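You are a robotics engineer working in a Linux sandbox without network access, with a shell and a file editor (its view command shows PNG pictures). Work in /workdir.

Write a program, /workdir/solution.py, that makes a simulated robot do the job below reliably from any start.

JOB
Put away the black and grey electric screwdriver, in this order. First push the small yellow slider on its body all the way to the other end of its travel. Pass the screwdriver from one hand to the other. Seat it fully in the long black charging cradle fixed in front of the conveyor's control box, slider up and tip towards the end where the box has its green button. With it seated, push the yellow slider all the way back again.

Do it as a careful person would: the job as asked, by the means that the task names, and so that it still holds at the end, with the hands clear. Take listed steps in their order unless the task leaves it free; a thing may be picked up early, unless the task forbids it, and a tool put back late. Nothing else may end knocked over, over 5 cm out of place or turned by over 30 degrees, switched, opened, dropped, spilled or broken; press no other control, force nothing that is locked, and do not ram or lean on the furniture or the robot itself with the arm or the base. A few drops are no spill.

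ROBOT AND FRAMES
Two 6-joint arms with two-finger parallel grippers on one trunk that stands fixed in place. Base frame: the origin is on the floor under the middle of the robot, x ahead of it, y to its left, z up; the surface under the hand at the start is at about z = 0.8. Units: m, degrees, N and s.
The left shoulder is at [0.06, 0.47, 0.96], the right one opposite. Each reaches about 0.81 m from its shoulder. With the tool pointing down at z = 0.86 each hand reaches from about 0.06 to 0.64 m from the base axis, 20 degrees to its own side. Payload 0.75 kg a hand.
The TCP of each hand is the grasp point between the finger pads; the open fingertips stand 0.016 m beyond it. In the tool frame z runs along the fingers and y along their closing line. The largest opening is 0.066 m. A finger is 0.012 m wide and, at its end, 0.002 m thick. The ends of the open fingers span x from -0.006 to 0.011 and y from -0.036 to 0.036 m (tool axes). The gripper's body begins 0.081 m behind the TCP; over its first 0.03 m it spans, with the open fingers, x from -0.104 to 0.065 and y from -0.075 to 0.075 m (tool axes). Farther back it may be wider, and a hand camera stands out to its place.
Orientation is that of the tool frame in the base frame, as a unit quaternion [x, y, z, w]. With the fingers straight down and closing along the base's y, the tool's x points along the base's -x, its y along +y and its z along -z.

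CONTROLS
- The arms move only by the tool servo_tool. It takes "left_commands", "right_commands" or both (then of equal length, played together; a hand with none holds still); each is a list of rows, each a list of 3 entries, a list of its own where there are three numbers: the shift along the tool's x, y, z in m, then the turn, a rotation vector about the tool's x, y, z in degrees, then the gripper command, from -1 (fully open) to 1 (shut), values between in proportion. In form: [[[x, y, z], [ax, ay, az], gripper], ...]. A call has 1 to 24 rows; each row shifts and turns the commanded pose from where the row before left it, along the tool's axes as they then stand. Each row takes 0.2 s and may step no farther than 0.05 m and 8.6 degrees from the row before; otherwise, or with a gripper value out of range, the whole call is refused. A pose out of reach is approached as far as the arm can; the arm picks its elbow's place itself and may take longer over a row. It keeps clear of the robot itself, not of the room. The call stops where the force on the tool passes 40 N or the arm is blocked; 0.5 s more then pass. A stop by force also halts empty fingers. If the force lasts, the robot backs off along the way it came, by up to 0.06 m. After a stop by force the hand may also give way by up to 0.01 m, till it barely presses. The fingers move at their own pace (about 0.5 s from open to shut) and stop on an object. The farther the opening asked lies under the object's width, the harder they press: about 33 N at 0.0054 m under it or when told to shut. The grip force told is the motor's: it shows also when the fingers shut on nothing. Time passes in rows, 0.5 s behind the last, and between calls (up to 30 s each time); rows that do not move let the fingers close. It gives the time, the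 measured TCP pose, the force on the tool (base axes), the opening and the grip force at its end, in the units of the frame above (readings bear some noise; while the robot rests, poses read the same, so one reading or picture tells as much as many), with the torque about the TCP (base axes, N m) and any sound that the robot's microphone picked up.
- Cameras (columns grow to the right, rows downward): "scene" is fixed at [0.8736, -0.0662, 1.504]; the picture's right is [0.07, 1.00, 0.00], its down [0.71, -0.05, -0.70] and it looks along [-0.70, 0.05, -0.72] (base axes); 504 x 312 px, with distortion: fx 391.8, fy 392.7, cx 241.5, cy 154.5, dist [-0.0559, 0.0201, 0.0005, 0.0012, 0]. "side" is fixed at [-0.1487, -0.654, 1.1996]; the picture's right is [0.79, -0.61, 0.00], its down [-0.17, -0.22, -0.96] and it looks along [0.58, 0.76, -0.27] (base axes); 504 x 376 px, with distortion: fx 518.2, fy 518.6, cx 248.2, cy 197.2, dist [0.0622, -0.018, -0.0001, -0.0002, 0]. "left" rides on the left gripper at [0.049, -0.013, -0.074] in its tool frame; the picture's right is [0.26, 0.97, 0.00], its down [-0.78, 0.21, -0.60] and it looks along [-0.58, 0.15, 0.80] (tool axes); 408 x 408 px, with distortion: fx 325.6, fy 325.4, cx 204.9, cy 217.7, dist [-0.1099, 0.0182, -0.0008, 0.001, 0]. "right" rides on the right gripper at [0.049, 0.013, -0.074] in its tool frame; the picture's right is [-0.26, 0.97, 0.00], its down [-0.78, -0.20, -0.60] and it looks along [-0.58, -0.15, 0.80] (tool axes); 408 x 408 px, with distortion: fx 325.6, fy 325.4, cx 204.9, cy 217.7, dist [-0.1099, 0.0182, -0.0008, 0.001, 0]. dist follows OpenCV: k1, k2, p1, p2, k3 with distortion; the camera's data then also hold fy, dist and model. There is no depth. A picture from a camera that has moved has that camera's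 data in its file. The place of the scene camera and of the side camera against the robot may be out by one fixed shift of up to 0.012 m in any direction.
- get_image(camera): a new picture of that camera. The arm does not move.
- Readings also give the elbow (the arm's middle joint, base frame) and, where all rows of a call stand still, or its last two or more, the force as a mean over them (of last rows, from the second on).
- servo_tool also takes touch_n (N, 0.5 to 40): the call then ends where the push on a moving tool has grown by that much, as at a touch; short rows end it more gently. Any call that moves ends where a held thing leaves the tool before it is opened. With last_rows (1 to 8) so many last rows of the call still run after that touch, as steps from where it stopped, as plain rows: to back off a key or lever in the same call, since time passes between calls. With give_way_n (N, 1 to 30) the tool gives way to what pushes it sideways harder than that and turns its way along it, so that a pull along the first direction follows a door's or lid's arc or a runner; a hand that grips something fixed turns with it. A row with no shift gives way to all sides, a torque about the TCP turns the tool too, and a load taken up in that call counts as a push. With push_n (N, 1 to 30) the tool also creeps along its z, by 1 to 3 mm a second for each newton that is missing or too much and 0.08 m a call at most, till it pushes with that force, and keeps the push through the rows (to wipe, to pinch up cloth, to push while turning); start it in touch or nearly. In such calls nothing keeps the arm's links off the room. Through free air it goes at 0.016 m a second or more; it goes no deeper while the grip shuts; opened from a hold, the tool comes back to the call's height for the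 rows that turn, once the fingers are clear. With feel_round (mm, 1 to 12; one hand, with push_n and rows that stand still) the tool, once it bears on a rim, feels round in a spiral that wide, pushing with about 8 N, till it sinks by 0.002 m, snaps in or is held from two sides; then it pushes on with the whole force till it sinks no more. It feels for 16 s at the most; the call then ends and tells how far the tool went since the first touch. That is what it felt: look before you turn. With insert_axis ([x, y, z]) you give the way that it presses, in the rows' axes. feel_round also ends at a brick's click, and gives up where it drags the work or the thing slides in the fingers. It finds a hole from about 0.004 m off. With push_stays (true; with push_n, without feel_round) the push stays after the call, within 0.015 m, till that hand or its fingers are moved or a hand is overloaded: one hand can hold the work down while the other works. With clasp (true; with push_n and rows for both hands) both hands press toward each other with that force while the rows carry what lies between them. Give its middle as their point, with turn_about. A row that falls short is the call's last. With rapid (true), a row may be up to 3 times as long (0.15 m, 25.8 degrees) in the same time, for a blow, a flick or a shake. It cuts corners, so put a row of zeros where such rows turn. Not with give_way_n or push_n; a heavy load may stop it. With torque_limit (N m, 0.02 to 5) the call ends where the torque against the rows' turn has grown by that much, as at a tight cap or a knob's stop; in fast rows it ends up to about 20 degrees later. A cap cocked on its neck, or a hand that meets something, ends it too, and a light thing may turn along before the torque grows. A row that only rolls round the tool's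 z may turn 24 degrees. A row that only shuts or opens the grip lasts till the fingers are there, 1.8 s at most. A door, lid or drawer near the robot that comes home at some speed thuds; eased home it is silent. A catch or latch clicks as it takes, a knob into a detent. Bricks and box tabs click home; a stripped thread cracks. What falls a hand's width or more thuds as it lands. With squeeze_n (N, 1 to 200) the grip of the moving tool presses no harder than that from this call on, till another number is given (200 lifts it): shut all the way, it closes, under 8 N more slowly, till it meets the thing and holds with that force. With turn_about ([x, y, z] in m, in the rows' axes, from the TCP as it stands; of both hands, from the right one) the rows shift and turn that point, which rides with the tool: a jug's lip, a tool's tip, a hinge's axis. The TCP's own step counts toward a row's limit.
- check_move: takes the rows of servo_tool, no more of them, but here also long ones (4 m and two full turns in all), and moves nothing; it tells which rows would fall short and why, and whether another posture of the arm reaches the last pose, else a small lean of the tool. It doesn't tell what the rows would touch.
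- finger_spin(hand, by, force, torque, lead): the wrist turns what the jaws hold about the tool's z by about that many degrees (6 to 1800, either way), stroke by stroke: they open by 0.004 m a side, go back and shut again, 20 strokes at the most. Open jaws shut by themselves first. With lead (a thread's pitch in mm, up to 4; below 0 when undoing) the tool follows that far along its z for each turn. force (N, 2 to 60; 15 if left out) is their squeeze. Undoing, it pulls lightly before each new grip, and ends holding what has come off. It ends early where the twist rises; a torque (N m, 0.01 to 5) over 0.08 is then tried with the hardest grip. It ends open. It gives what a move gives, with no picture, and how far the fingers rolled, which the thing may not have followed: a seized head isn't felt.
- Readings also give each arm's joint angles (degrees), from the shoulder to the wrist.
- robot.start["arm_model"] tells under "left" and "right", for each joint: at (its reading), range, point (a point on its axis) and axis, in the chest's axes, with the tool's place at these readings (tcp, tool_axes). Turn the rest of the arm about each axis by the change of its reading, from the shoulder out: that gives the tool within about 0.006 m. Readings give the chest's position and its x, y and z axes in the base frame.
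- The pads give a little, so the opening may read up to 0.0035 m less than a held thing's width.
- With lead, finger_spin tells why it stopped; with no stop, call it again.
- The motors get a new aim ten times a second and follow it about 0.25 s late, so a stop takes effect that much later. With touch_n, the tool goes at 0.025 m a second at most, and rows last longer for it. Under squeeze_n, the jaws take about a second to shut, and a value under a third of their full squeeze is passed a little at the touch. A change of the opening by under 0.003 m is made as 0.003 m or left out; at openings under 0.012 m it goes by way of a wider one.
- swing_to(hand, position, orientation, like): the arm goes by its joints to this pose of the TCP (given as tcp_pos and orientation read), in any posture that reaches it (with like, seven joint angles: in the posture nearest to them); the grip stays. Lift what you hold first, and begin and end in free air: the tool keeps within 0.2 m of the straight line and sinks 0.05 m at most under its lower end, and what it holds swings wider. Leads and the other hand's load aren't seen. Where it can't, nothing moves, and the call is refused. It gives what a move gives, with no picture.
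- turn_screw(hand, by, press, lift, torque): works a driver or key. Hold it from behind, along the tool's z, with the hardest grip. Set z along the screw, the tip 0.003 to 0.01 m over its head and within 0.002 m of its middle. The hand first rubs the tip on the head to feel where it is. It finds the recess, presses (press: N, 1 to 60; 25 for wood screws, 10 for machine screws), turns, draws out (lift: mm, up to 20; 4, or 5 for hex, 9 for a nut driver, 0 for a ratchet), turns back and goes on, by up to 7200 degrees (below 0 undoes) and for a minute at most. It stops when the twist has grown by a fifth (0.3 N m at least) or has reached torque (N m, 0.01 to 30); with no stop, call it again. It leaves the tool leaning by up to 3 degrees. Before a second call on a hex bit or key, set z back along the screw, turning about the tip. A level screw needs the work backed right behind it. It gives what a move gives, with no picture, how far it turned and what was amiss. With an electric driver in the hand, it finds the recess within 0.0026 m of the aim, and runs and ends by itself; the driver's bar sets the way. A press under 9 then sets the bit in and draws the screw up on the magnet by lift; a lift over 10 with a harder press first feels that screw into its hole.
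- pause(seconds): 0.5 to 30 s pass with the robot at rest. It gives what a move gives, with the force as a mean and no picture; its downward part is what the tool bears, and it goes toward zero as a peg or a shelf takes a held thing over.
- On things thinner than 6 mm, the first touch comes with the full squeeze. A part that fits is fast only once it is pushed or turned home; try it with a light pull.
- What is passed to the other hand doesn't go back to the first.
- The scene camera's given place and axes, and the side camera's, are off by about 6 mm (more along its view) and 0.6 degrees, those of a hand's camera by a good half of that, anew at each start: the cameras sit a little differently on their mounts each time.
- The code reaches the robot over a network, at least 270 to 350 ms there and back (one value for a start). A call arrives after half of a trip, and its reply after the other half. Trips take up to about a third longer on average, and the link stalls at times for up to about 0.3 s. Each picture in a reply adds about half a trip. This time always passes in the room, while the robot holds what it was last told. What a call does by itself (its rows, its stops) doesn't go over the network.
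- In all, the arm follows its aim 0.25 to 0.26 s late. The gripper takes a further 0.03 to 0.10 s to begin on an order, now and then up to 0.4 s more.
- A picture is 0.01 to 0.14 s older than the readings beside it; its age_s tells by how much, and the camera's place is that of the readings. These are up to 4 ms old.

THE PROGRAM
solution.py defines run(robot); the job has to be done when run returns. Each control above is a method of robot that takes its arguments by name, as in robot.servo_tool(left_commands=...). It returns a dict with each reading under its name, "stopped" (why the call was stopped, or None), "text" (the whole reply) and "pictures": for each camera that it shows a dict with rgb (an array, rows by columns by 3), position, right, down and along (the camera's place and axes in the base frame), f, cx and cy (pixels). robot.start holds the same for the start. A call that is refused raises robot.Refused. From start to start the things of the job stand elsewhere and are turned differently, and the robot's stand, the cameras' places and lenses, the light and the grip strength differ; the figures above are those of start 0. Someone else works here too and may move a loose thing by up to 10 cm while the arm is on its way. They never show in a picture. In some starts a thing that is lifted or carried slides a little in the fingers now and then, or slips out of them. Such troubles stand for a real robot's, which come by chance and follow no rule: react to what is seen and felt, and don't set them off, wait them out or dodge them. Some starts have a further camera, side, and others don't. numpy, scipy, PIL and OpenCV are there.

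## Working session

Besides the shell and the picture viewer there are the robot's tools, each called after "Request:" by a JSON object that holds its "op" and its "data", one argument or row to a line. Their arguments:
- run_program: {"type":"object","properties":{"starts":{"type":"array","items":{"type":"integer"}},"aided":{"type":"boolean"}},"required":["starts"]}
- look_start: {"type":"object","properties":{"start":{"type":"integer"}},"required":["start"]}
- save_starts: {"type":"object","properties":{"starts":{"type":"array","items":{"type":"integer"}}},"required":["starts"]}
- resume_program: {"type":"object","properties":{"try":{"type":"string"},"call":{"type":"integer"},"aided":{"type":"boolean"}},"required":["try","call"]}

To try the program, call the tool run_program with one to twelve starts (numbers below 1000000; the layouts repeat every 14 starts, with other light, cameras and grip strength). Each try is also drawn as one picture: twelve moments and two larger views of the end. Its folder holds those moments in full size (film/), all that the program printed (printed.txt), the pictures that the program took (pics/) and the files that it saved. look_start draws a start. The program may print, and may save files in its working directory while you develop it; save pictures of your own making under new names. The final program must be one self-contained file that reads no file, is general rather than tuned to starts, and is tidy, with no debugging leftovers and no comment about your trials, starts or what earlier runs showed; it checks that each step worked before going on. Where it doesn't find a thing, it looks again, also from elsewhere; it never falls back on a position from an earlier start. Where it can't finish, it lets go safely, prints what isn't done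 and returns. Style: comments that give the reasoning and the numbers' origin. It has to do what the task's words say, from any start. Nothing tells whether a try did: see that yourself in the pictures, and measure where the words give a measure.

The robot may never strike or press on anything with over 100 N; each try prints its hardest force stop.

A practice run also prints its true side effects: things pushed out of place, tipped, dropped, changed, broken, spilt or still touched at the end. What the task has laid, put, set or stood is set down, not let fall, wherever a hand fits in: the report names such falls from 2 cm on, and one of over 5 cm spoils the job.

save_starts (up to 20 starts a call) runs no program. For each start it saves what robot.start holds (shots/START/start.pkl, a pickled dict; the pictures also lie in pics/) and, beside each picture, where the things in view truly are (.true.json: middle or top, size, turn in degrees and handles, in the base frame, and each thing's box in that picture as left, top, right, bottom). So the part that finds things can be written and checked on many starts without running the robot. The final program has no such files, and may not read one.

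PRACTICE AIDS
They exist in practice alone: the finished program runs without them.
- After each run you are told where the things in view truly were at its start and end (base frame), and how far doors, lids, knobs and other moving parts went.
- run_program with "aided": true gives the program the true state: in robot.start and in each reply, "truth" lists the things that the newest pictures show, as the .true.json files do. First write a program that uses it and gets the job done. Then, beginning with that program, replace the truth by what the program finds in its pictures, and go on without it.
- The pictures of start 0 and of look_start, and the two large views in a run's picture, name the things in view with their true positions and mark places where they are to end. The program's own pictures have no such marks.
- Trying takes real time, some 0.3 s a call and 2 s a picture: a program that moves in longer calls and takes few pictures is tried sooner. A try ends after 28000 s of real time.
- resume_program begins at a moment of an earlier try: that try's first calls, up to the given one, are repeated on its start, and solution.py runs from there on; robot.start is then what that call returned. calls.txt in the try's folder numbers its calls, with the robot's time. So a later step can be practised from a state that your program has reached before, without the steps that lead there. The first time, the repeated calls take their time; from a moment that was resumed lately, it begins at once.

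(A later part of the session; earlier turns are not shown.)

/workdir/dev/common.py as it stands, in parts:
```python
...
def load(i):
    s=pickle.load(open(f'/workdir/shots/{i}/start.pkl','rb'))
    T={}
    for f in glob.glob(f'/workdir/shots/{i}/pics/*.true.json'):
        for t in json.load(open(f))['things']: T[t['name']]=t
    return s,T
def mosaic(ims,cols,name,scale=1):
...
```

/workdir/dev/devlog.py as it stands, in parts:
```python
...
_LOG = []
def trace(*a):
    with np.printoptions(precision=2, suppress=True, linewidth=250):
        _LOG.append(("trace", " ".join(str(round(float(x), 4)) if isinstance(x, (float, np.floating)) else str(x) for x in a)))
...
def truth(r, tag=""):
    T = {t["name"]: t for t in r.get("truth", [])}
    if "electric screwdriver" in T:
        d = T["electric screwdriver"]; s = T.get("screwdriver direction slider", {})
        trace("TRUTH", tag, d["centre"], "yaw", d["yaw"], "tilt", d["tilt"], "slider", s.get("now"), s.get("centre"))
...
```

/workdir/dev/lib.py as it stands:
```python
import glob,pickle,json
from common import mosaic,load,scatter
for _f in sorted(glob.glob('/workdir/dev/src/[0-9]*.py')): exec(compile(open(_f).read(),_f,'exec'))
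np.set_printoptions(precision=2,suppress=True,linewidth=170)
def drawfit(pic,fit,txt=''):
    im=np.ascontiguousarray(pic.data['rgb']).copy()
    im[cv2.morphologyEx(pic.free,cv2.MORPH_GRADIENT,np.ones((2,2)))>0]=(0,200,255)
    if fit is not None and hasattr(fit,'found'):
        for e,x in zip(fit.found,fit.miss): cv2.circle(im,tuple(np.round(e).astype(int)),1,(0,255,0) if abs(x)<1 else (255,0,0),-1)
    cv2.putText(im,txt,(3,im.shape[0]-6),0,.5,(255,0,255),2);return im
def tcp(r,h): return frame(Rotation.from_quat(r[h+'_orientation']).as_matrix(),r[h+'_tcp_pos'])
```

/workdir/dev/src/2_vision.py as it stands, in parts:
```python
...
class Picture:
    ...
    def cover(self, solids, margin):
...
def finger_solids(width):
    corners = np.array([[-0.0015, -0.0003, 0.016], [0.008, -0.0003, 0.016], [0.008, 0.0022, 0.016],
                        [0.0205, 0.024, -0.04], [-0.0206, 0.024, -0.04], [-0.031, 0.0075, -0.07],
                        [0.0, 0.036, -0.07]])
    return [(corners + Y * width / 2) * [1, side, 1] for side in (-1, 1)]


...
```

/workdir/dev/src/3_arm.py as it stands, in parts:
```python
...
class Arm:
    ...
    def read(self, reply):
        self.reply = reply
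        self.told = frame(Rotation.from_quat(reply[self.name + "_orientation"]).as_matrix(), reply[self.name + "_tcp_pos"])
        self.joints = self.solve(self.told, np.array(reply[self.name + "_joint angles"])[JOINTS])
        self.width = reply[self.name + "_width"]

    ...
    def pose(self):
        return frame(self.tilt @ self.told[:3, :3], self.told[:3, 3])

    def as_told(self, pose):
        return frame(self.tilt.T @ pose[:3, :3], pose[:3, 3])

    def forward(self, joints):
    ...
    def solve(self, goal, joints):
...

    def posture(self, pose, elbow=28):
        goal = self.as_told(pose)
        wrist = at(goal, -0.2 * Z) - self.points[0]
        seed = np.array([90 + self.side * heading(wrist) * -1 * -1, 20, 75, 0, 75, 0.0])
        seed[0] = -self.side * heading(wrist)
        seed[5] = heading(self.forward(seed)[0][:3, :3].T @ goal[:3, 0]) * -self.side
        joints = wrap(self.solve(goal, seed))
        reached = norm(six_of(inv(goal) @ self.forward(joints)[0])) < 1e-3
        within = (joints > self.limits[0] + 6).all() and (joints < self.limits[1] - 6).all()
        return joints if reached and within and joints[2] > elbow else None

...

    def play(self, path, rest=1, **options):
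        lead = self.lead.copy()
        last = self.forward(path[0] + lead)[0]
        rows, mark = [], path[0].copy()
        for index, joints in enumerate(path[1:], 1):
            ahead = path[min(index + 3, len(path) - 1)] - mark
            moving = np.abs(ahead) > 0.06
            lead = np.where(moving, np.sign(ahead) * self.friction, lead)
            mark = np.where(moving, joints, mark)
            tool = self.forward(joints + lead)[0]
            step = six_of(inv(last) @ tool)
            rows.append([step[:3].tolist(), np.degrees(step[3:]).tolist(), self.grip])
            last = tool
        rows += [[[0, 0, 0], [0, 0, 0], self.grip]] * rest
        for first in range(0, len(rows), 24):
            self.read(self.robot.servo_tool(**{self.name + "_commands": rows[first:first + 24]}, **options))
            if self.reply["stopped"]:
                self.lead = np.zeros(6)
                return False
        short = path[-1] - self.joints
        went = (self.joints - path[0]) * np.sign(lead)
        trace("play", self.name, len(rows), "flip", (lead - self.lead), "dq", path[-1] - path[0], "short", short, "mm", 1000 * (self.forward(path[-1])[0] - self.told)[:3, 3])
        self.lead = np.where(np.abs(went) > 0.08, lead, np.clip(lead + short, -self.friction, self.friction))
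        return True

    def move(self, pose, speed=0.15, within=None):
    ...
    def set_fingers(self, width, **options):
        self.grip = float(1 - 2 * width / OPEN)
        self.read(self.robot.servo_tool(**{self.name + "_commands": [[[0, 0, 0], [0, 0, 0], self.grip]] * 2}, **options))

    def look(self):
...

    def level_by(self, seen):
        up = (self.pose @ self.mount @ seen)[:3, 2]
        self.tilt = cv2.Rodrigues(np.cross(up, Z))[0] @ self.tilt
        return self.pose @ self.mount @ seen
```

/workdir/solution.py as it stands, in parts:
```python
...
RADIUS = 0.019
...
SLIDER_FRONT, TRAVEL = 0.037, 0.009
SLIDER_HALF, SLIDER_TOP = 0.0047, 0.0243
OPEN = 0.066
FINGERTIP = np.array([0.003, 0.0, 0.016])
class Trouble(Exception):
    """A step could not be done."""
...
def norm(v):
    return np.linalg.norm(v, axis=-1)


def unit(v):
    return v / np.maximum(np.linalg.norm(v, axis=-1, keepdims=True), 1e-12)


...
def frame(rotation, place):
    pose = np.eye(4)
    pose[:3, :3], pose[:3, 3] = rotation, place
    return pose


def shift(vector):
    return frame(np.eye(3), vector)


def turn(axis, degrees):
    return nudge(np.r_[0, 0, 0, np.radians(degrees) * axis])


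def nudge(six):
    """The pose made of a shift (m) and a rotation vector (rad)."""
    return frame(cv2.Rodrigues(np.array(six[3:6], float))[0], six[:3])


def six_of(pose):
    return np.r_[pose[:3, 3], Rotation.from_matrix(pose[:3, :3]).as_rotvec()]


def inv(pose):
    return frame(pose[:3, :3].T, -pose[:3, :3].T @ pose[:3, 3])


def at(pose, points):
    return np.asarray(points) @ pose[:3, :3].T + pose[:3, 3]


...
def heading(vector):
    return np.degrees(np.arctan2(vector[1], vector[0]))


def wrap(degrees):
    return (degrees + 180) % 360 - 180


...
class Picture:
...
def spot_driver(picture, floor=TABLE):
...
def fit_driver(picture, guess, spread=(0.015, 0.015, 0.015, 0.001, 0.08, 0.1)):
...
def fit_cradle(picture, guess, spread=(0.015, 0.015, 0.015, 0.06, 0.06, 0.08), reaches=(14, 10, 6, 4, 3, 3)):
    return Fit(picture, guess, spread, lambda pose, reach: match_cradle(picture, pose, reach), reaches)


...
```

```bash
cd /workdir; grep -v play runs/004_start3/trace.txt | cut -c1-190 | head -50
```

```text
6 see left 0.8774 136 0.8973 slider 0.0364 [357.27 120.9  816.15] 142.5784 pitch 0.0 roll 0.0 tilt [ 0.1  -0.99  0.  ] tip [70.6   3.81 65.15]
6 TRUTH  [0.354, 0.117, 0.819] yaw -39.0 tilt 0 slider 0.0 [0.326, 0.14, 0.841]
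13 see left 0.8136 144 0.8745 slider 0.0368 [356.45 120.07 816.89] 142.553 pitch 0.0 roll -0.0 tilt [-0.28 -0.95  0.  ] tip [53.42 -1.48 32.5 ]
13 TRUTH  [0.354, 0.117, 0.819] yaw -39.0 tilt 0 slider 0.0 [0.326, 0.14, 0.841]
20 see left 0.6923 45 0.4632 slider None [356.33 120.23 818.2 ] 142.4625 pitch -0.6958 roll -0.0005 tilt [-0.28 -0.95  0.  ] tip [51.75  0.67 20.22]
20 TRUTH  [0.354, 0.117, 0.819] yaw -39.0 tilt 0 slider 0.0 [0.326, 0.14, 0.841]
21 u 0.048 [47.61  0.73 20.81] [-10.8, 11.7, 1.5]
21 TRUTH  [0.354, 0.117, 0.819] yaw -39.0 tilt 0 slider 0.0019 [0.327, 0.139, 0.841]
22 u 0.046 [45.22  0.57 20.21] [-9.5, 11.2, 2.7]
22 TRUTH  [0.354, 0.117, 0.819] yaw -39.0 tilt 0 slider 0.0043 [0.329, 0.137, 0.841]
23 SOUND heard: click
23 u 0.044 [44.13 -0.14 20.51] [-11.2, 11.0, 1.6]
23 TRUTH  [0.354, 0.117, 0.819] yaw -39.0 tilt 0 slider 0.0089 [0.333, 0.134, 0.841]
24 u 0.042 [42.72 -1.2  20.31] [-7.7, 9.4, 2.4]
24 TRUTH  [0.355, 0.117, 0.819] yaw -39.0 tilt 0 slider 0.009 [0.333, 0.134, 0.841]
25 u 0.04 [40.09 -0.16 20.42] [-10.0, 12.5, 2.1]
25 TRUTH  [0.355, 0.116, 0.819] yaw -39.0 tilt 0 slider 0.009 [0.333, 0.134, 0.841]
26 u 0.038 [39.69  0.2  20.43] [-6.5, 7.5, 4.7]
26 TRUTH  [0.355, 0.116, 0.819] yaw -39.0 tilt 0 slider 0.009 [0.333, 0.133, 0.841]
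27 u 0.036 [37.32  0.61 20.82] [-12.2, 12.3, 4.2]
27 TRUTH  [0.357, 0.114, 0.819] yaw -39.0 tilt 0 slider 0.009 [0.335, 0.132, 0.841]
28 u 0.034 [32.83 -0.08 21.09] [-11.5, 13.1, 3.6]
28 TRUTH  [0.36, 0.112, 0.819] yaw -39.0 tilt 0 slider 0.009 [0.338, 0.13, 0.841]
29 u 0.032 [31.08  0.35 21.  ] [-11.8, 11.9, 5.0]
29 TRUTH  [0.361, 0.111, 0.819] yaw -39.0 tilt 0 slider 0.009 [0.339, 0.128, 0.841]
30 see left 0.8795 73 0.4778 slider None [363.37 112.98 820.02] 141.9988 pitch -2.1426 roll -0.0104 tilt [-0.28 -0.95  0.  ] tip [40.19 -0.68 19.39]
30 TRUTH  [0.361, 0.111, 0.819] yaw -39.0 tilt 0 slider 0.009 [0.339, 0.128, 0.841]
33 see left 0.8023 142 0.8409 slider 0.0278 [363.72 113.62 817.38] 142.6059 pitch 0.0 roll 0.0 tilt [-0.28 -1.31  0.  ] tip [49.62 -1.23 42.  ]
33 TRUTH  [0.361, 0.11, 0.819] yaw -39.0 tilt 0 slider 0.009 [0.34, 0.128, 0.841]
35 see left 0.85 136 0.6063 slider 0.026 [363.68 117.03 817.48] 142.9487 pitch -0.0 roll 0.0 tilt [ 0.13 -1.47 -0.  ] tip [29.96  1.52 37.55]
35 TRUTH  [0.361, 0.11, 0.819] yaw -39.0 tilt 0 slider 0.009 [0.34, 0.128, 0.841]
37 see left 0.626 77 0.4384 slider None [366.06 116.36 817.84] 142.7902 pitch -0.4845 roll -0.001 tilt [ 0.13 -1.47 -0.  ] tip [ 33.64   1.   -11.92]
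37 TRUTH  [0.361, 0.11, 0.819] yaw -39.0 tilt 0 slider 0.009 [0.34, 0.128, 0.841]
38 0.0367 33.0
39 see left 0.6941 59 0.3886 slider None [362.96 118.05 817.87] 143.5234 pitch -0.508 roll 0.0025 tilt [ 0.13 -1.47 -0.  ] tip [ 30.43  -0.22 -12.66]
39 TRUTH  [0.361, 0.11, 0.819] yaw -38.0 tilt 0 slider 0.009 [0.339, 0.127, 0.841]
41 see left 0.0806 10 0.0691 slider None [356.1  120.91 840.79] 139.4998 pitch -1.9159 roll -0.5067 tilt [ 0.13 -1.47 -0.  ] tip [25.14  0.41 -7.55]
41 TRUTH  [0.36, 0.111, 0.839] yaw -38.0 tilt 14 slider 0.009 [0.343, 0.125, 0.866]
43 see left 0.1495 16 -0.0183 slider None [368.97 109.93 838.47] 140.6387 pitch -2.961 roll -0.3156 tilt [ 0.13 -1.47 -0.  ] tip [40.99  1.07 -1.95]
43 TRUTH  [0.36, 0.11, 0.84] yaw -39.0 tilt 15 slider 0.009 [0.343, 0.123, 0.868]
47 see left 0.1095 15 0.0142 slider None [361.72  14.82 852.77] 87.0626 pitch -1.1989 roll 0.1786 tilt [ 0.13 -1.47 -0.  ] tip [16.89  2.08 -6.5 ]
47 TRUTH  [0.359, -0.002, 0.848] yaw -90.0 tilt 21 slider 0.009 [0.359, 0.016, 0.878]
49 see right 0.8868 141 0.7229 slider 0.0291 [362.98  -3.14 849.12] 86.8755 pitch 21.6386 roll 1.571 tilt [0. 0. 0.] tip [-56.    23.24  81.8 ]
49 TRUTH  [0.359, -0.004, 0.849] yaw -90.0 tilt 22 slider 0.009 [0.359, 0.014, 0.88]
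```

```bash
cd /workdir/dev; python - <<'EOF'
import re
p='src/3_arm.py';s=open(p).read()
a=s.index('    def posture(');b=s.index('    def play(')
s=s[:a]+'''    def slack(self, joints):
        return min((joints - self.limits[0]).min(), (self.limits[1] - joints).min(), joints[2] - 18, joints[4] - 6)

    def posture(self, pose):
        goal = self.as_told(pose)
        seed = np.array([-self.side * heading(at(goal, -0.2 * Z) - self.points[0]), 20, 75, 0, 75, 0])
        seed[5] = heading(self.forward(seed)[0][:3, :3].T @ goal[:3, 0]) * -self.side
        joints = wrap(self.solve(goal, seed))
        reached = norm(six_of(inv(goal) @ self.forward(joints)[0])) < 1e-3
        return joints if reached and self.slack(joints) > 0 else None

    def ease(self, *poses):
        postures = [self.posture(pose) for pose in poses]
        return min(-1 if joints is None else self.slack(joints) for joints in postures)

    def plan(self, pose, speed):
        end = self.posture(pose)
        if end is None:
            raise Trouble(f"the {self.name} arm does not reach {np.round(pose[:3, 3], 3)}")
        way = six_of(inv(self.pose) @ pose)
        angle = max(np.degrees(norm(way[3:])), np.abs(end - self.joints).max())
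        count = int(np.ceil(1.3 * max(norm(way[:3]) / (0.2 * speed), angle / min(6, 60 * speed), 1.5)))
        pace = np.minimum(np.minimum(np.arange(count), np.arange(count)[::-1]) + 0.5, 0.23 * count)
        parts = np.cumsum(pace) / pace.sum()
        path = [self.joints]
        for part in parts:
            path.append(self.solve(self.told @ nudge(part * way), path[-1]))
        if np.abs(path[-1] - end).max() > 1 or min(map(self.slack, path)) < -3:
            path = [self.joints]
            for part in parts:
                joints = self.joints + part * (end - self.joints)
                straight = self.solve(frame(self.forward(joints)[0][:3, :3], at(self.told, part * way[:3])), joints)
                path.append(straight if self.slack(straight) > -3 else joints)
        return np.array(path)

'''+s[b:]
a=s.index('    def level_by(')
s=s[:a]+'''    def level_by(self, seen):
        up = unit(Z - seen[:3, 0] * seen[2, 0]) if abs(seen[2, 1]) > 0.1 else seen[:3, 2]
        relative = inv(self.pose) @ seen
        self.tilt = cv2.Rodrigues(np.cross(up, Z))[0] @ self.tilt
        return self.pose @ relative
'''
open(p,'w').write(s)
EOF
cat > exp4.py <<'EOF'

def attitude(u,height,lean=0,roll=0,spin=0,point=FINGERTIP*X):
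    return shift(u*X)@turn(X,roll)@shift(height*Z)@turn(Y,lean)@turn(X,180)@turn(Z,spin)@shift(-point)
def see(arm,guess,level=True,tag=''):
    pic=arm.look();fit=fit_driver(pic,inv(pic.pose)@guess)
    if fit.support<.55 or fit.count<30:
        sc,g=spot_driver(pic)
        if sc>.4:
            f2=fit_driver(pic,inv(pic.pose)@g)
            if f2.support>.6: fit=f2
    D=pic.pose@fit.pose
    _LOG.append(("trace","PIC "+tag));_PICS.append((tag,arm.name,pic.data,arm.gain,pic.pose,arm.mount,arm.width,guess,arm.reply.get('truth')))
    if level and fit.slider: D=arm.level_by(D)
    trace('see',tag,arm.name,fit.support,fit.count,fit.likeness,'slider',fit.slider,D[:3,3]*1000,heading(D[:,0]),'pitch',np.degrees(D[2,0]),'roll',np.degrees(D[2,1]),'tilt',np.degrees(cv2.Rodrigues(arm.tilt)[0].ravel()),'tip',1000*at(inv(D)@arm.pose,FINGERTIP))
    truth(arm.reply)
    return D if fit.support>.5 else guess
_PICS=[]
def push(arm,D,way,roll=0):
    u0=(SLIDER_FRONT if way<0 else SLIDER_FRONT-TRAVEL)-way*(SLIDER_HALF+.0025)
    def P(gap,h,spin): return D@shift(h*Z)@attitude(u0-way*gap,0,-20*way,roll,spin,FINGERTIP)
    spin=max((90,-90),key=lambda s:-999 if arm.posture(P(0,.03,s)) is None else -abs(arm.posture(P(0,.03,s))[5]))
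    arm.move(P(0,.08,spin));D=see(arm,D,tag='pushhigh')
    arm.move(P(.007,.04,spin),.08);D=see(arm,D,tag='pushmid')
    arm.set_fingers(0)
    arm.move(P(.007,.028,spin),.05);D=see(arm,D,False,'pushshut')
    arm.move(P(.007,.0215,spin),.03);D=see(arm,D,False,'pushlow')
    arm.move(P(-.008,.0215,spin),.015);D=see(arm,D,False,'pushed')
    arm.move(P(.003,.05,spin),.05);arm.set_fingers(OPEN);return see(arm,D,tag='after')
def run(robot):
  try:
    L=Arm(robot,'left');R=Arm(robot,'right');pics=[L.look(),R.look()]+[Picture(robot.start['pictures'][c]) for c in('scene','side') if c in robot.start['pictures']]
    C=max(map(spot_cradle,pics),key=lambda s:s[0])[1]
    GR=attitude(-.027,.007,-27,-12);GL=attitude(.019,.004,27)
    for h in(.1,.06):
        R.move(C@shift([0.0,0,RADIUS+h])@GR);pic=R.look()
        f=fit_cradle(pic,inv(pic.pose)@C);C=R.level_by(pic.pose@f.pose);trace('cradle',f.support,f.count,C[:3,3]*1000,heading(C[:,0]),np.degrees(cv2.Rodrigues(R.tilt)[0].ravel()))
    R.move(frame(np.diag([-1.,1,-1]),[0.3,-0.36,1.0]))
    D=max(map(spot_driver,pics[:3]+[Picture(robot.get_image(camera='scene')['pictures']['scene'])]),key=lambda s:s[0])[1]
    L.move(D@attitude(.03,.1,15));D=see(L,D,tag='high')
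    D=push(L,D,-1)
    L.move(D@GL@shift(-.06*Z));D=see(L,D,tag='pre')
    L.move(D@GL@shift(-.025*Z),.06);D=see(L,D,False,tag='pre2')
    L.move(D@GL,.04,within=.002);D=see(L,D,False,tag='grasp')
    L.set_fingers(0);trace('width',L.width);see(L,D,False,'heldL')
    L.move(shift(.03*Z)@L.pose,.05);see(L,L.pose@inv(GL),False,'liftL')
    H=shift([.36,0,.85])@turn(Z,90)
    L.move(H@GL,.08,within=.003);see(L,L.pose@inv(GL),False,'carriedL');trace('width',L.width)
    R.move(H@shift([-.06,0,.06])@GR);D=see(R,H,False,'ho1')
    R.move(D@GR@shift(-.04*Z),.06);D=see(R,D,False,'ho2')
    R.move(D@GR,.04,within=.002);D=see(R,D,False,'ho3')
    robot.get_image(camera='scene')
    R.set_fingers(0);trace('width',R.width);D=see(R,D,False,'ho4')
    L.set_fingers(OPEN);L.move(L.pose@shift(-.07*Z),.06);D=see(R,D,False,'heldR')
    L.move(frame(np.diag([-1.,1,-1]),[0.3,0.3,1.0]));R.read(L.reply)
    G=inv(D)@R.pose
    R.move(C@shift([0,.09,RADIUS+.03])@G,.08);D=see(R,R.pose@inv(G),False,'front');G=inv(D)@R.pose
    R.move(C@shift([0,0,RADIUS+.028])@G,.06,within=.002);see(R,R.pose@inv(G),False,'over')
    R.move(C@shift([0,0,RADIUS-.003])@G,.03);trace('seat',1000*six_of(inv(C)@R.pose@inv(G)),R.width);see(R,R.pose@inv(G),False,'seat')
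    R.set_fingers(.048);R.move(shift(.05*Z)@R.pose,.05);R.set_fingers(OPEN)
    D=see(R,C@shift(RADIUS*Z),False,'seated')
    D=push(R,D,1,-12)
    R.move(shift(.06*Z)@R.pose)
  finally: _pickle.dump(_PICS,open('pics.pkl','wb'))
EOF
cat src/[1-3]*.py exp4.py devlog.py > ../solution.py; python -c "
import sys;sys.path.insert(0,'..');import solution"
```

```text
(no output)
```

Request:
{"op": "run_program", "data": {
  "starts": [0,3,6],
  "aided": true
}}

```text
start 0: the program ran to its end; ended at 134 s after 77 calls; force stops 0; side effects: none; picture: runs/007_start0/film.png
truly, at the start (base frame, m): screwdriver direction slider middle [0.316, 0.063, 0.841], slid to 0.0 (shut 0.0, open 0.009); electric screwdriver middle [0.353, 0.069, 0.819], turned 10.0 degrees; charging cradle top [0.517, -0.15, 0.812], turned -90.0 degrees; screwdriver chuck middle [0.255, 0.052, 0.819], slid to -0.0 (shut 0.0, open 0.003); screwdriver bit middle [0.23, 0.048, 0.819], turned to -0.0 degrees (shut 0.0, open 360.0); green start button middle [0.588, -0.148, 0.866], slid to -0.0 (shut 0.0, open 0.004); red stop button middle [0.588, -0.195, 0.866], slid to -0.0 (shut 0.0, open 0.004); belt direction switch middle [0.588, -0.247, 0.87], turned to 45.0 degrees (shut -45.0, open 45.0); belt speed dial middle [0.588, -0.302, 0.87], turned to 0.0 degrees (shut -135.0, open 135.0); steel screw dish middle [0.605, 0.136, 0.809], turned -90.0 degrees; main switch middle [0.642, -0.29, 0.87], turned to 90.0 degrees (shut 0.0, open 90.0); emergency stop button middle [0.615, -0.363, 0.884], slid to 0.0 (shut 0.0, open 0.006)
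truly, at the end (base frame, m): screwdriver direction slider middle [0.518, -0.111, 0.853], slid to 0.0 (shut 0.0, open 0.009); electric screwdriver middle [0.518, -0.149, 0.831], turned -90.0 degrees; charging cradle top [0.517, -0.15, 0.812], turned -90.0 degrees; green start button middle [0.588, -0.148, 0.866], slid to -0.0 (shut 0.0, open 0.004); red stop button middle [0.588, -0.195, 0.866], slid to -0.0 (shut 0.0, open 0.004); screwdriver chuck middle [0.518, -0.049, 0.831], slid to -0.0 (shut 0.0, open 0.003); belt direction switch middle [0.588, -0.247, 0.87], turned to 45.0 degrees (shut -45.0, open 45.0); screwdriver bit middle [0.517, -0.024, 0.831], turned to 0.0 degrees (shut 0.0, open 360.0); belt speed dial middle [0.588, -0.302, 0.87], turned to 0.0 degrees (shut -135.0, open 135.0); main switch middle [0.642, -0.29, 0.87], turned to 90.0 degrees (shut 0.0, open 90.0); emergency stop button middle [0.615, -0.363, 0.884], slid to 0.0 (shut 0.0, open 0.006); pan head screw middle [0.62, 0.122, 0.807], turned 168.0 degrees; pan head screw middle [0.602, 0.13, 0.807], turned 19.0 degrees; pan head screw middle [0.615, 0.132, 0.807], turned 142.0 degrees; steel screw dish middle [0.605, 0.136, 0.809], turned -90.0 degrees; pan head screw middle [0.626, 0.131, 0.807], turned 111.0 degrees
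truly, parts that move: screwdriver direction slider slides from 0 (shut) to 9 (open) mm: 0 at the start, 0 to 9 on the way, 0 at the end; screwdriver chuck slides from 0 (shut) to 3 (open) mm: -0 at the start, -0 to -0 on the way, -0 at the end; screwdriver bit turns from 0 (shut) to 360 (open) degrees: -0 at the start, -0 to -0 on the way, 0 at the end; green start button slides from 0 (shut) to 4 (open) mm: -0 at the start, -0 to -0 on the way, -0 at the end; red stop button slides from 0 (shut) to 4 (open) mm: -0 at the start, -0 to -0 on the way, -0 at the end; belt direction switch turns from -45 (shut) to 45 (open) degrees: 45 at the start, 45 to 45 on the way, 45 at the end; belt speed dial turns from -135 (shut) to 135 (open) degrees: 0 at the start, 0 to 0 on the way, 0 at the end; main switch turns from 0 (shut) to 90 (open) degrees: 90 at the start, 90 to 90 on the way, 90 at the end

start 3: the program ran to its end; ended at 129 s after 76 calls; force stops 0; side effects: none; picture: runs/007_start3/film.png
truly, at the start (base frame, m): screwdriver direction slider middle [0.326, 0.14, 0.841], slid to 0.0 (shut 0.0, open 0.009); electric screwdriver middle [0.354, 0.117, 0.819], turned -39.0 degrees; charging cradle top [0.517, -0.1, 0.812], turned -90.0 degrees; screwdriver chuck middle [0.277, 0.179, 0.819], slid to -0.0 (shut 0.0, open 0.003); green start button middle [0.588, -0.098, 0.866], slid to -0.0 (shut 0.0, open 0.004); screwdriver bit middle [0.257, 0.195, 0.819], turned to 0.0 degrees (shut 0.0, open 360.0); red stop button middle [0.588, -0.145, 0.866], slid to -0.0 (shut 0.0, open 0.004); belt direction switch middle [0.588, -0.197, 0.87], turned to 45.0 degrees (shut -45.0, open 45.0); pan head screw middle [0.594, 0.201, 0.807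], turned -62.0 degrees; pan head screw middle [0.603, 0.214, 0.807], turned 9.0 degrees; steel screw dish middle [0.605, 0.193, 0.809], turned -90.0 degrees; pan head screw middle [0.616, 0.201, 0.807], turned -68.0 degrees; belt speed dial middle [0.588, -0.252, 0.87], turned to 0.0 degrees (shut -135.0, open 135.0); main switch middle [0.642, -0.24, 0.87], turned to 90.0 degrees (shut 0.0, open 90.0); emergency stop button middle [0.615, -0.313, 0.884], slid to 0.0 (shut 0.0, open 0.006); small white edge block middle [0.761, 0.277, 0.809], turned -90.0 degrees
truly, at the end (base frame, m): screwdriver direction slider middle [0.517, -0.061, 0.853], slid to 0.0 (shut 0.0, open 0.009); electric screwdriver middle [0.517, -0.098, 0.831], turned -90.0 degrees; charging cradle top [0.517, -0.1, 0.812], turned -90.0 degrees; green start button middle [0.588, -0.098, 0.866], slid to -0.0 (shut 0.0, open 0.004); red stop button middle [0.588, -0.145, 0.866], slid to -0.0 (shut 0.0, open 0.004); screwdriver chuck middle [0.517, 0.001, 0.831], slid to -0.0 (shut 0.0, open 0.003); belt direction switch middle [0.588, -0.197, 0.87], turned to 45.0 degrees (shut -45.0, open 45.0); screwdriver bit middle [0.517, 0.026, 0.831], turned to 0.0 degrees (shut 0.0, open 360.0); belt speed dial middle [0.588, -0.252, 0.87], turned to 0.0 degrees (shut -135.0, open 135.0); main switch middle [0.642, -0.24, 0.87], turned to 90.0 degrees (shut 0.0, open 90.0); emergency stop button middle [0.615, -0.313, 0.884], slid to 0.0 (shut 0.0, open 0.006); pan head screw middle [0.62, 0.179, 0.807], turned 168.0 degrees; steel screw dish middle [0.605, 0.193, 0.809], turned -90.0 degrees; lid middle [0.628, -0.46, 0.943], turned -90.0 degrees; radio number six key middle [0.814, 0.178, 0.907],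 slid to -0.0 (shut 0.0, open 0.001); radio number nine key middle [0.812, 0.178, 0.894], slid to -0.0 (shut 0.0, open 0.001)
truly, parts that move: screwdriver direction slider slides from 0 (shut) to 9 (open) mm: 0 at the start, 0 to 9 on the way, 0 at the end; screwdriver chuck slides from 0 (shut) to 3 (open) mm: -0 at the start, -0 to -0 on the way, -0 at the end; green start button slides from 0 (shut) to 4 (open) mm: -0 at the start, -0 to -0 on the way, -0 at the end; screwdriver bit turns from 0 (shut) to 360 (open) degrees: 0 at the start, 0 to 0 on the way, 0 at the end; red stop button slides from 0 (shut) to 4 (open) mm: -0 at the start, -0 to -0 on the way, -0 at the end; belt direction switch turns from -45 (shut) to 45 (open) degrees: 45 at the start, 45 to 45 on the way, 45 at the end; belt speed dial turns from -135 (shut) to 135 (open) degrees: 0 at the start, 0 to 0 on the way, 0 at the end; main switch turns from 0 (shut) to 90 (open) degrees: 90 at the start, 90 to 90 on the way, 90 at the end

start 6: the program crashed; ended at 112 s after 63 calls; force stops 2, the hardest at 40 N; side effects: none; picture: runs/007_start6/film.png
truly, at the start (base frame, m): screwdriver direction slider middle [0.369, -0.006, 0.841], slid to 0.0 (shut 0.0, open 0.009); electric screwdriver middle [0.359, -0.042, 0.819], turned -106.0 degrees; charging cradle top [0.567, -0.05, 0.812], turned -90.0 degrees; screwdriver chuck middle [0.387, 0.053, 0.819], slid to -0.0 (shut 0.0, open 0.003); screwdriver bit middle [0.394, 0.078, 0.819], turned to 0.0 degrees (shut 0.0, open 360.0); belt direction switch middle [0.638, -0.147, 0.87], turned to 45.0 degrees (shut -45.0, open 45.0); belt speed dial middle [0.638, -0.202, 0.87], turned to 0.0 degrees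 (shut -135.0, open 135.0); red stop button middle [0.638, -0.095, 0.866], slid to -0.0 (shut 0.0, open 0.004); green start button middle [0.638, -0.048, 0.866], slid to -0.0 (shut 0.0, open 0.004); emergency stop button middle [0.665, -0.263, 0.884], slid to 0.0 (shut 0.0, open 0.006); steel screw dish middle [0.584, 0.085, 0.809], turned -90.0 degrees; main switch middle [0.692, -0.19, 0.87], turned to 90.0 degrees (shut 0.0, open 90.0); lid middle [0.678, -0.41, 0.943], turned -90.0 degrees
truly, at the end (base frame, m): screwdriver direction slider middle [0.514, -0.004, 0.835], slid to -0.0 (shut 0.0, open 0.009); electric screwdriver middle [0.525, -0.045, 0.828], turned -49.0 degrees; charging cradle top [0.567, -0.05, 0.812], turned -90.0 degrees; red stop button middle [0.638, -0.095, 0.866], slid to -0.0 (shut 0.0, open 0.004); green start button middle [0.638, -0.048, 0.866], slid to -0.0 (shut 0.0, open 0.004); belt direction switch middle [0.638, -0.147, 0.87], turned to 45.0 degrees (shut -45.0, open 45.0); screwdriver chuck middle [0.462, 0.029, 0.813], slid to -0.0 (shut 0.0, open 0.003); belt speed dial middle [0.638, -0.202, 0.87], turned to 0.0 degrees (shut -135.0, open 135.0); screwdriver bit middle [0.445, 0.048, 0.809], turned to -0.2 degrees (shut 0.0, open 360.0); steel screw dish middle [0.584, 0.085, 0.809], turned -90.0 degrees; main switch middle [0.692, -0.19, 0.87], turned to 90.0 degrees (shut 0.0, open 90.0); emergency stop button middle [0.665, -0.263, 0.884], slid to 0.0 (shut 0.0, open 0.006); lid middle [0.678, -0.41, 0.943], turned -90.0 degrees; detergent bottle middle [0.678, -0.41, 0.874], turned -90.0 degrees; second radio mute key middle [0.86, -0.344, 0.888], slid to -0.0 (shut 0.0, open 0.001); second radio volume knob middle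 [0.848, -0.352, 0.855], turned to 0.0 degrees (shut 0.0, open 270.0)
truly, parts that move: screwdriver direction slider slides from 0 (shut) to 9 (open) mm: 0 at the start, 0 to 1.7 on the way, -0 at the end; screwdriver chuck slides from 0 (shut) to 3 (open) mm: -0 at the start, -0 to -0 on the way, -0 at the end; screwdriver bit turns from 0 (shut) to 360 (open) degrees: 0 at the start, -0.2 to 0 on the way, -0.2 at the end; belt direction switch turns from -45 (shut) to 45 (open) degrees: 45 at the start, 45 to 45 on the way, 45 at the end; belt speed dial turns from -135 (shut) to 135 (open) degrees: 0 at the start, 0 to 0 on the way, 0 at the end; red stop button slides from 0 (shut) to 4 (open) mm: -0 at the start, -0 to -0 on the way, -0 at the end; green start button slides from 0 (shut) to 4 (open) mm: -0 at the start, -0 to -0 on the way, -0 at the end; emergency stop button slides from 0 (shut) to 6 (open) mm: 0 at the start, 0 to 0 on the way, 0 at the end
Traceback (most recent call last):
  File "solution.py", line 720, in run
    try: _run(_Spy(robot))
         ~~~~^^^^^^^^^^^^^
  File "solution.py", line 692, in run
    D=push(R,D,1,-12)
  File "solution.py", line 653, in push
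    arm.move(P(0,.08,spin));D=see(arm,D,tag='pushhigh')
    ~~~~~~~~^^^^^^^^^^^^^^^
  File "solution.py", line 604, in move
    if not self.play(self.plan(pose, speed)):
                     ~~~~~~~~~^^^^^^^^^^^^^
  File "solution.py", line 561, in plan
    raise Trouble(f"the {self.name} arm does not reach {np.round(pose[:3, 3], 3)}")
<run_path>.Trouble: the right arm does not reach [ 0.556 -0.032  0.926]
```

```bash
cd /workdir; grep -v -e play -e PIC runs/007_start6/trace.txt | cut -c1-200 | head -70
```

```text
4 cradle 0.0 0 [556.75 -47.27 812.  ] 91.2886 [0. 0. 0.]
6 cradle 0.0 0 [556.75 -47.27 812.  ] 91.2886 [0. 0. 0.]
11 see high left 0.9507 135 0.5474 slider 0.0354 [362.72 -39.06 811.95] 69.7954 pitch 0.0041 roll 0.0012 tilt [-4.38  0.29  0.  ] tip [ 5.05 15.32 73.44]
11 TRUTH  [0.359, -0.042, 0.819] yaw -106.0 tilt 0 slider 0.0 [0.369, -0.006, 0.841]
13 see pushhigh left 0.8958 172 0.8638 slider 0.037 [358.11 -35.79 807.76] 69.3821 pitch -0.0002 roll -0.0002 tilt [-2.91  1.13  0.04] tip [43.2  -1.81 79.41]
13 TRUTH  [0.359, -0.042, 0.819] yaw -106.0 tilt 0 slider 0.0 [0.369, -0.006, 0.841]
15 see pushmid left 0.6829 112 0.7109 slider 0.0373 [355.07 -37.55 810.51] 69.5351 pitch 0.0002 roll -0.0 tilt [-4.36  1.7   0.04] tip [55.79 -4.67 39.79]
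15 TRUTH  [0.359, -0.042, 0.819] yaw -106.0 tilt 0 slider 0.0 [0.369, -0.006, 0.841]
18 see pushshut left 0.7105 108 0.6552 slider 0.0367 [355.42 -38.01 810.81] 69.0666 pitch -1.8275 roll 1.1143 tilt [-4.36  1.7   0.04] tip [49.95 -0.06 34.82]
18 TRUTH  [0.359, -0.042, 0.819] yaw -106.0 tilt 0 slider 0.0 [0.369, -0.006, 0.841]
20 see pushlow left 0.6443 96 0.5892 slider 0.0361 [354.73 -37.24 811.52] 68.8702 pitch -1.8185 roll 0.3397 tilt [-4.36  1.7   0.04] tip [50.63 -1.41 22.41]
20 TRUTH  [0.359, -0.042, 0.819] yaw -106.0 tilt 0 slider 0.0 [0.369, -0.006, 0.841]
22 see pushed left 0.6558 101 0.5564 slider 0.034 [355.6  -38.58 810.95] 68.8036 pitch -2.3628 roll -1.2033 tilt [-4.36  1.7   0.04] tip [42.08 -3.42 23.27]
22 TRUTH  [0.359, -0.043, 0.819] yaw -106.0 tilt 0 slider 0.0016 [0.369, -0.009, 0.841]
25 see after left 0.72 126 0.6681 slider 0.0366 [356.35 -37.64 807.79] 68.0193 pitch -0.0014 roll -0.0002 tilt [-1.45  0.96  0.05] tip [45.05  7.33 41.5 ]
25 TRUTH  [0.359, -0.043, 0.819] yaw -106.0 tilt 0 slider 0.0001 [0.369, -0.007, 0.841]
27 see pre left 0.8397 131 0.651 slider 0.0359 [353.48 -37.9  811.46] 68.8432 pitch 0.0006 roll 0.0001 tilt [-3.68  1.27  0.04] tip [37.   -3.4  45.05]
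27 TRUTH  [0.359, -0.043, 0.819] yaw -106.0 tilt 0 slider 0.0001 [0.369, -0.007, 0.841]
29 see pre2 left 0.7471 130 0.6339 slider 0.0359 [354.2  -39.05 811.25] 68.5223 pitch -0.5664 roll -0.2883 tilt [-3.68  1.27  0.04] tip [26.79  0.44 11.79]
29 TRUTH  [0.359, -0.043, 0.819] yaw -106.0 tilt 0 slider 0.0001 [0.369, -0.007, 0.841]
32 see grasp left 0.5111 92 0.415 slider 0.0358 [354.83 -39.51 811.03] 68.4072 pitch -0.9613 roll 0.1445 tilt [-3.68  1.27  0.04] tip [ 11.54   1.05 -10.9 ]
32 TRUTH  [0.359, -0.043, 0.819] yaw -106.0 tilt 0 slider 0.0001 [0.369, -0.007, 0.841]
33 width 0.0367
34 see heldL left 0.5526 84 0.1952 slider 0.036 [354.11 -39.27 811.15] 68.5258 pitch -0.8845 roll -0.2284 tilt [-3.68  1.27  0.04] tip [ 11.58   0.3  -11.54]
34 TRUTH  [0.358, -0.043, 0.819] yaw -106.0 tilt 0 slider 0.0 [0.369, -0.007, 0.841]
36 see liftL left 0.6 90 0.2013 slider 0.0374 [352.24 -38.05 826.68] 68.575 pitch 0.4324 roll 0.7384 tilt [-3.68  1.27  0.04] tip [ 11.96   0.25 -11.83]
36 TRUTH  [0.356, -0.041, 0.834] yaw -106.0 tilt 1 slider 0.0 [0.366, -0.006, 0.856]
40 see carriedL left 0.649 98 0.2 slider 0.037 [359.33   0.75 850.81] 89.8588 pitch 0.3231 roll 0.2096 tilt [-3.68  1.27  0.04] tip [ 11.18   0.14 -11.89]
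40 TRUTH  [0.363, -0.001, 0.858] yaw -85.0 tilt 0 slider 0.0 [0.36, 0.036, 0.88]
40 width 0.0367
42 see ho1 right 0.9328 111 0.3011 slider None [361.51   5.12 862.92] 98.0809 pitch 2.8905 roll -0.0434 tilt [0. 0. 0.] tip [-83.6   12.66  39.42]
42 TRUTH  [0.363, -0.001, 0.857] yaw -85.0 tilt 1 slider 0.0 [0.36, 0.035, 0.879]
44 see ho2 right 0.8505 165 0.3924 slider None [367.07   5.51 861.12] 97.5248 pitch 2.3432 roll -0.0168 tilt [0. 0. 0.] tip [-39.39  10.8   28.53]
44 TRUTH  [0.365, 0.0, 0.857] yaw -85.0 tilt 1 slider 0.0 [0.362, 0.037, 0.879]
46 see ho3 right 0.8097 200 0.3442 slider None [362.6    6.26 848.01] 97.4907 pitch 3.5619 roll -0.0456 tilt [0. 0. 0.] tip [-19.17  -4.61   5.42]
46 TRUTH  [0.361, 0.003, 0.846] yaw -85.0 tilt 2 slider 0.0 [0.358, 0.039, 0.869]
48 width 0.0371
49 see ho4 right 0.8178 175 0.3229 slider None [366.41   8.29 849.34] 97.9568 pitch 3.6844 roll -0.0787 tilt [0. 0. 0.] tip [-18.61   0.7    3.99]
49 TRUTH  [0.365, 0.004, 0.846] yaw -85.0 tilt 2 slider 0.0 [0.362, 0.04, 0.869]
52 see heldR right 0.9579 205 0.5526 slider None [366.41   8.31 849.46] 97.949 pitch 3.7211 roll -0.0792 tilt [0. 0. 0.] tip [-18.63   0.7    3.88]
52 TRUTH  [0.365, 0.004, 0.846] yaw -85.0 tilt 2 slider 0.0 [0.362, 0.04, 0.869]
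55 see front right 0.9439 202 0.555 slider None [465.73 -52.15 853.74] 90.9968 pitch -0.4765 roll 1.2257 tilt [0. 0. 0.] tip [-18.74   0.7    3.74]
55 TRUTH  [0.465, -0.057, 0.85] yaw -92.0 tilt 3 slider 0.0 [0.467, -0.019, 0.87]
56 STOPPED stopped in row 11 (right hand): the force on the tool passed its limit at 40 N (the readings are from after the stop); the commanded pose is now the measured one
57 see over right 0.7053 146 0.51 slider None [532.36 -42.5  854.88] 101.1317 pitch -0.9384 roll 0.7266 tilt [0. 0. 0.] tip [-17.67   0.25   2.95]
57 TRUTH  [0.531, -0.048, 0.851] yaw -82.0 tilt 6 slider 0.0 [0.528, -0.01, 0.871]
58 STOPPED stopped in row 6 (right hand): the force on the tool passed its limit at 40 N (the readings are from after the stop); the commanded pose is now the measured one
58 seat [ 7.8  19.01 41.21  9.46  0.29 52.84] 0.0382
59 see seat right 0.7094 144 0.51 slider None [534.43 -41.86 855.46] 102.2558 pitch -0.5858 roll 0.5843 tilt [0. 0. 0.] tip [-17.24  -0.22   1.32]
59 TRUTH  [0.533, -0.047, 0.851] yaw -81.0 tilt 11 slider 0.0 [0.531, -0.009, 0.871]
63 see seated right 0.2965 59 0.2524 slider None [559.79 -29.15 861.55] 92.3205 pitch -7.7339 roll -0.483 tilt [0. 0. 0.] tip [-34.15  24.19  38.07]
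63 TRUTH  [0.525, -0.045, 0.828] yaw -49.0 tilt 55 slider -0.0 [0.514, -0.004, 0.835]
```

```bash
cd /workdir/dev; cat > v1.py <<'EOF'
from lib import *
import sys
def pics(run):
    for tag,name,data,gain,pose,mount,width,guess,tr in pickle.load(open(f'../runs/{run}/pics.pkl','rb')):
        pic=Picture(data,gain);pic.pose=pose;pic.free=1-pic.cover([at(inv(mount),s) for s in finger_solids(width)],4)
        yield tag,pic,guess
if __name__=='__main__':
  ims=[]
  for run in sys.argv[1].split(','):
    for tag,pic,guess in pics(run):
        if len(sys.argv)>2 and tag not in sys.argv[2].split(','): continue
        f=fit_driver(pic,inv(pic.pose)@guess)
        ims.append(drawfit(pic,f,f'{tag} {f.support:.2f} {f.count} {f.likeness:.2f} {1000*(f.slider or 0):.1f}'))
  mosaic(ims,6 if len(ims)>12 else 4,'a.png',.75 if len(ims)>12 else 1)
EOF
python v1.py 007_start3
```

```text
(no output)
```

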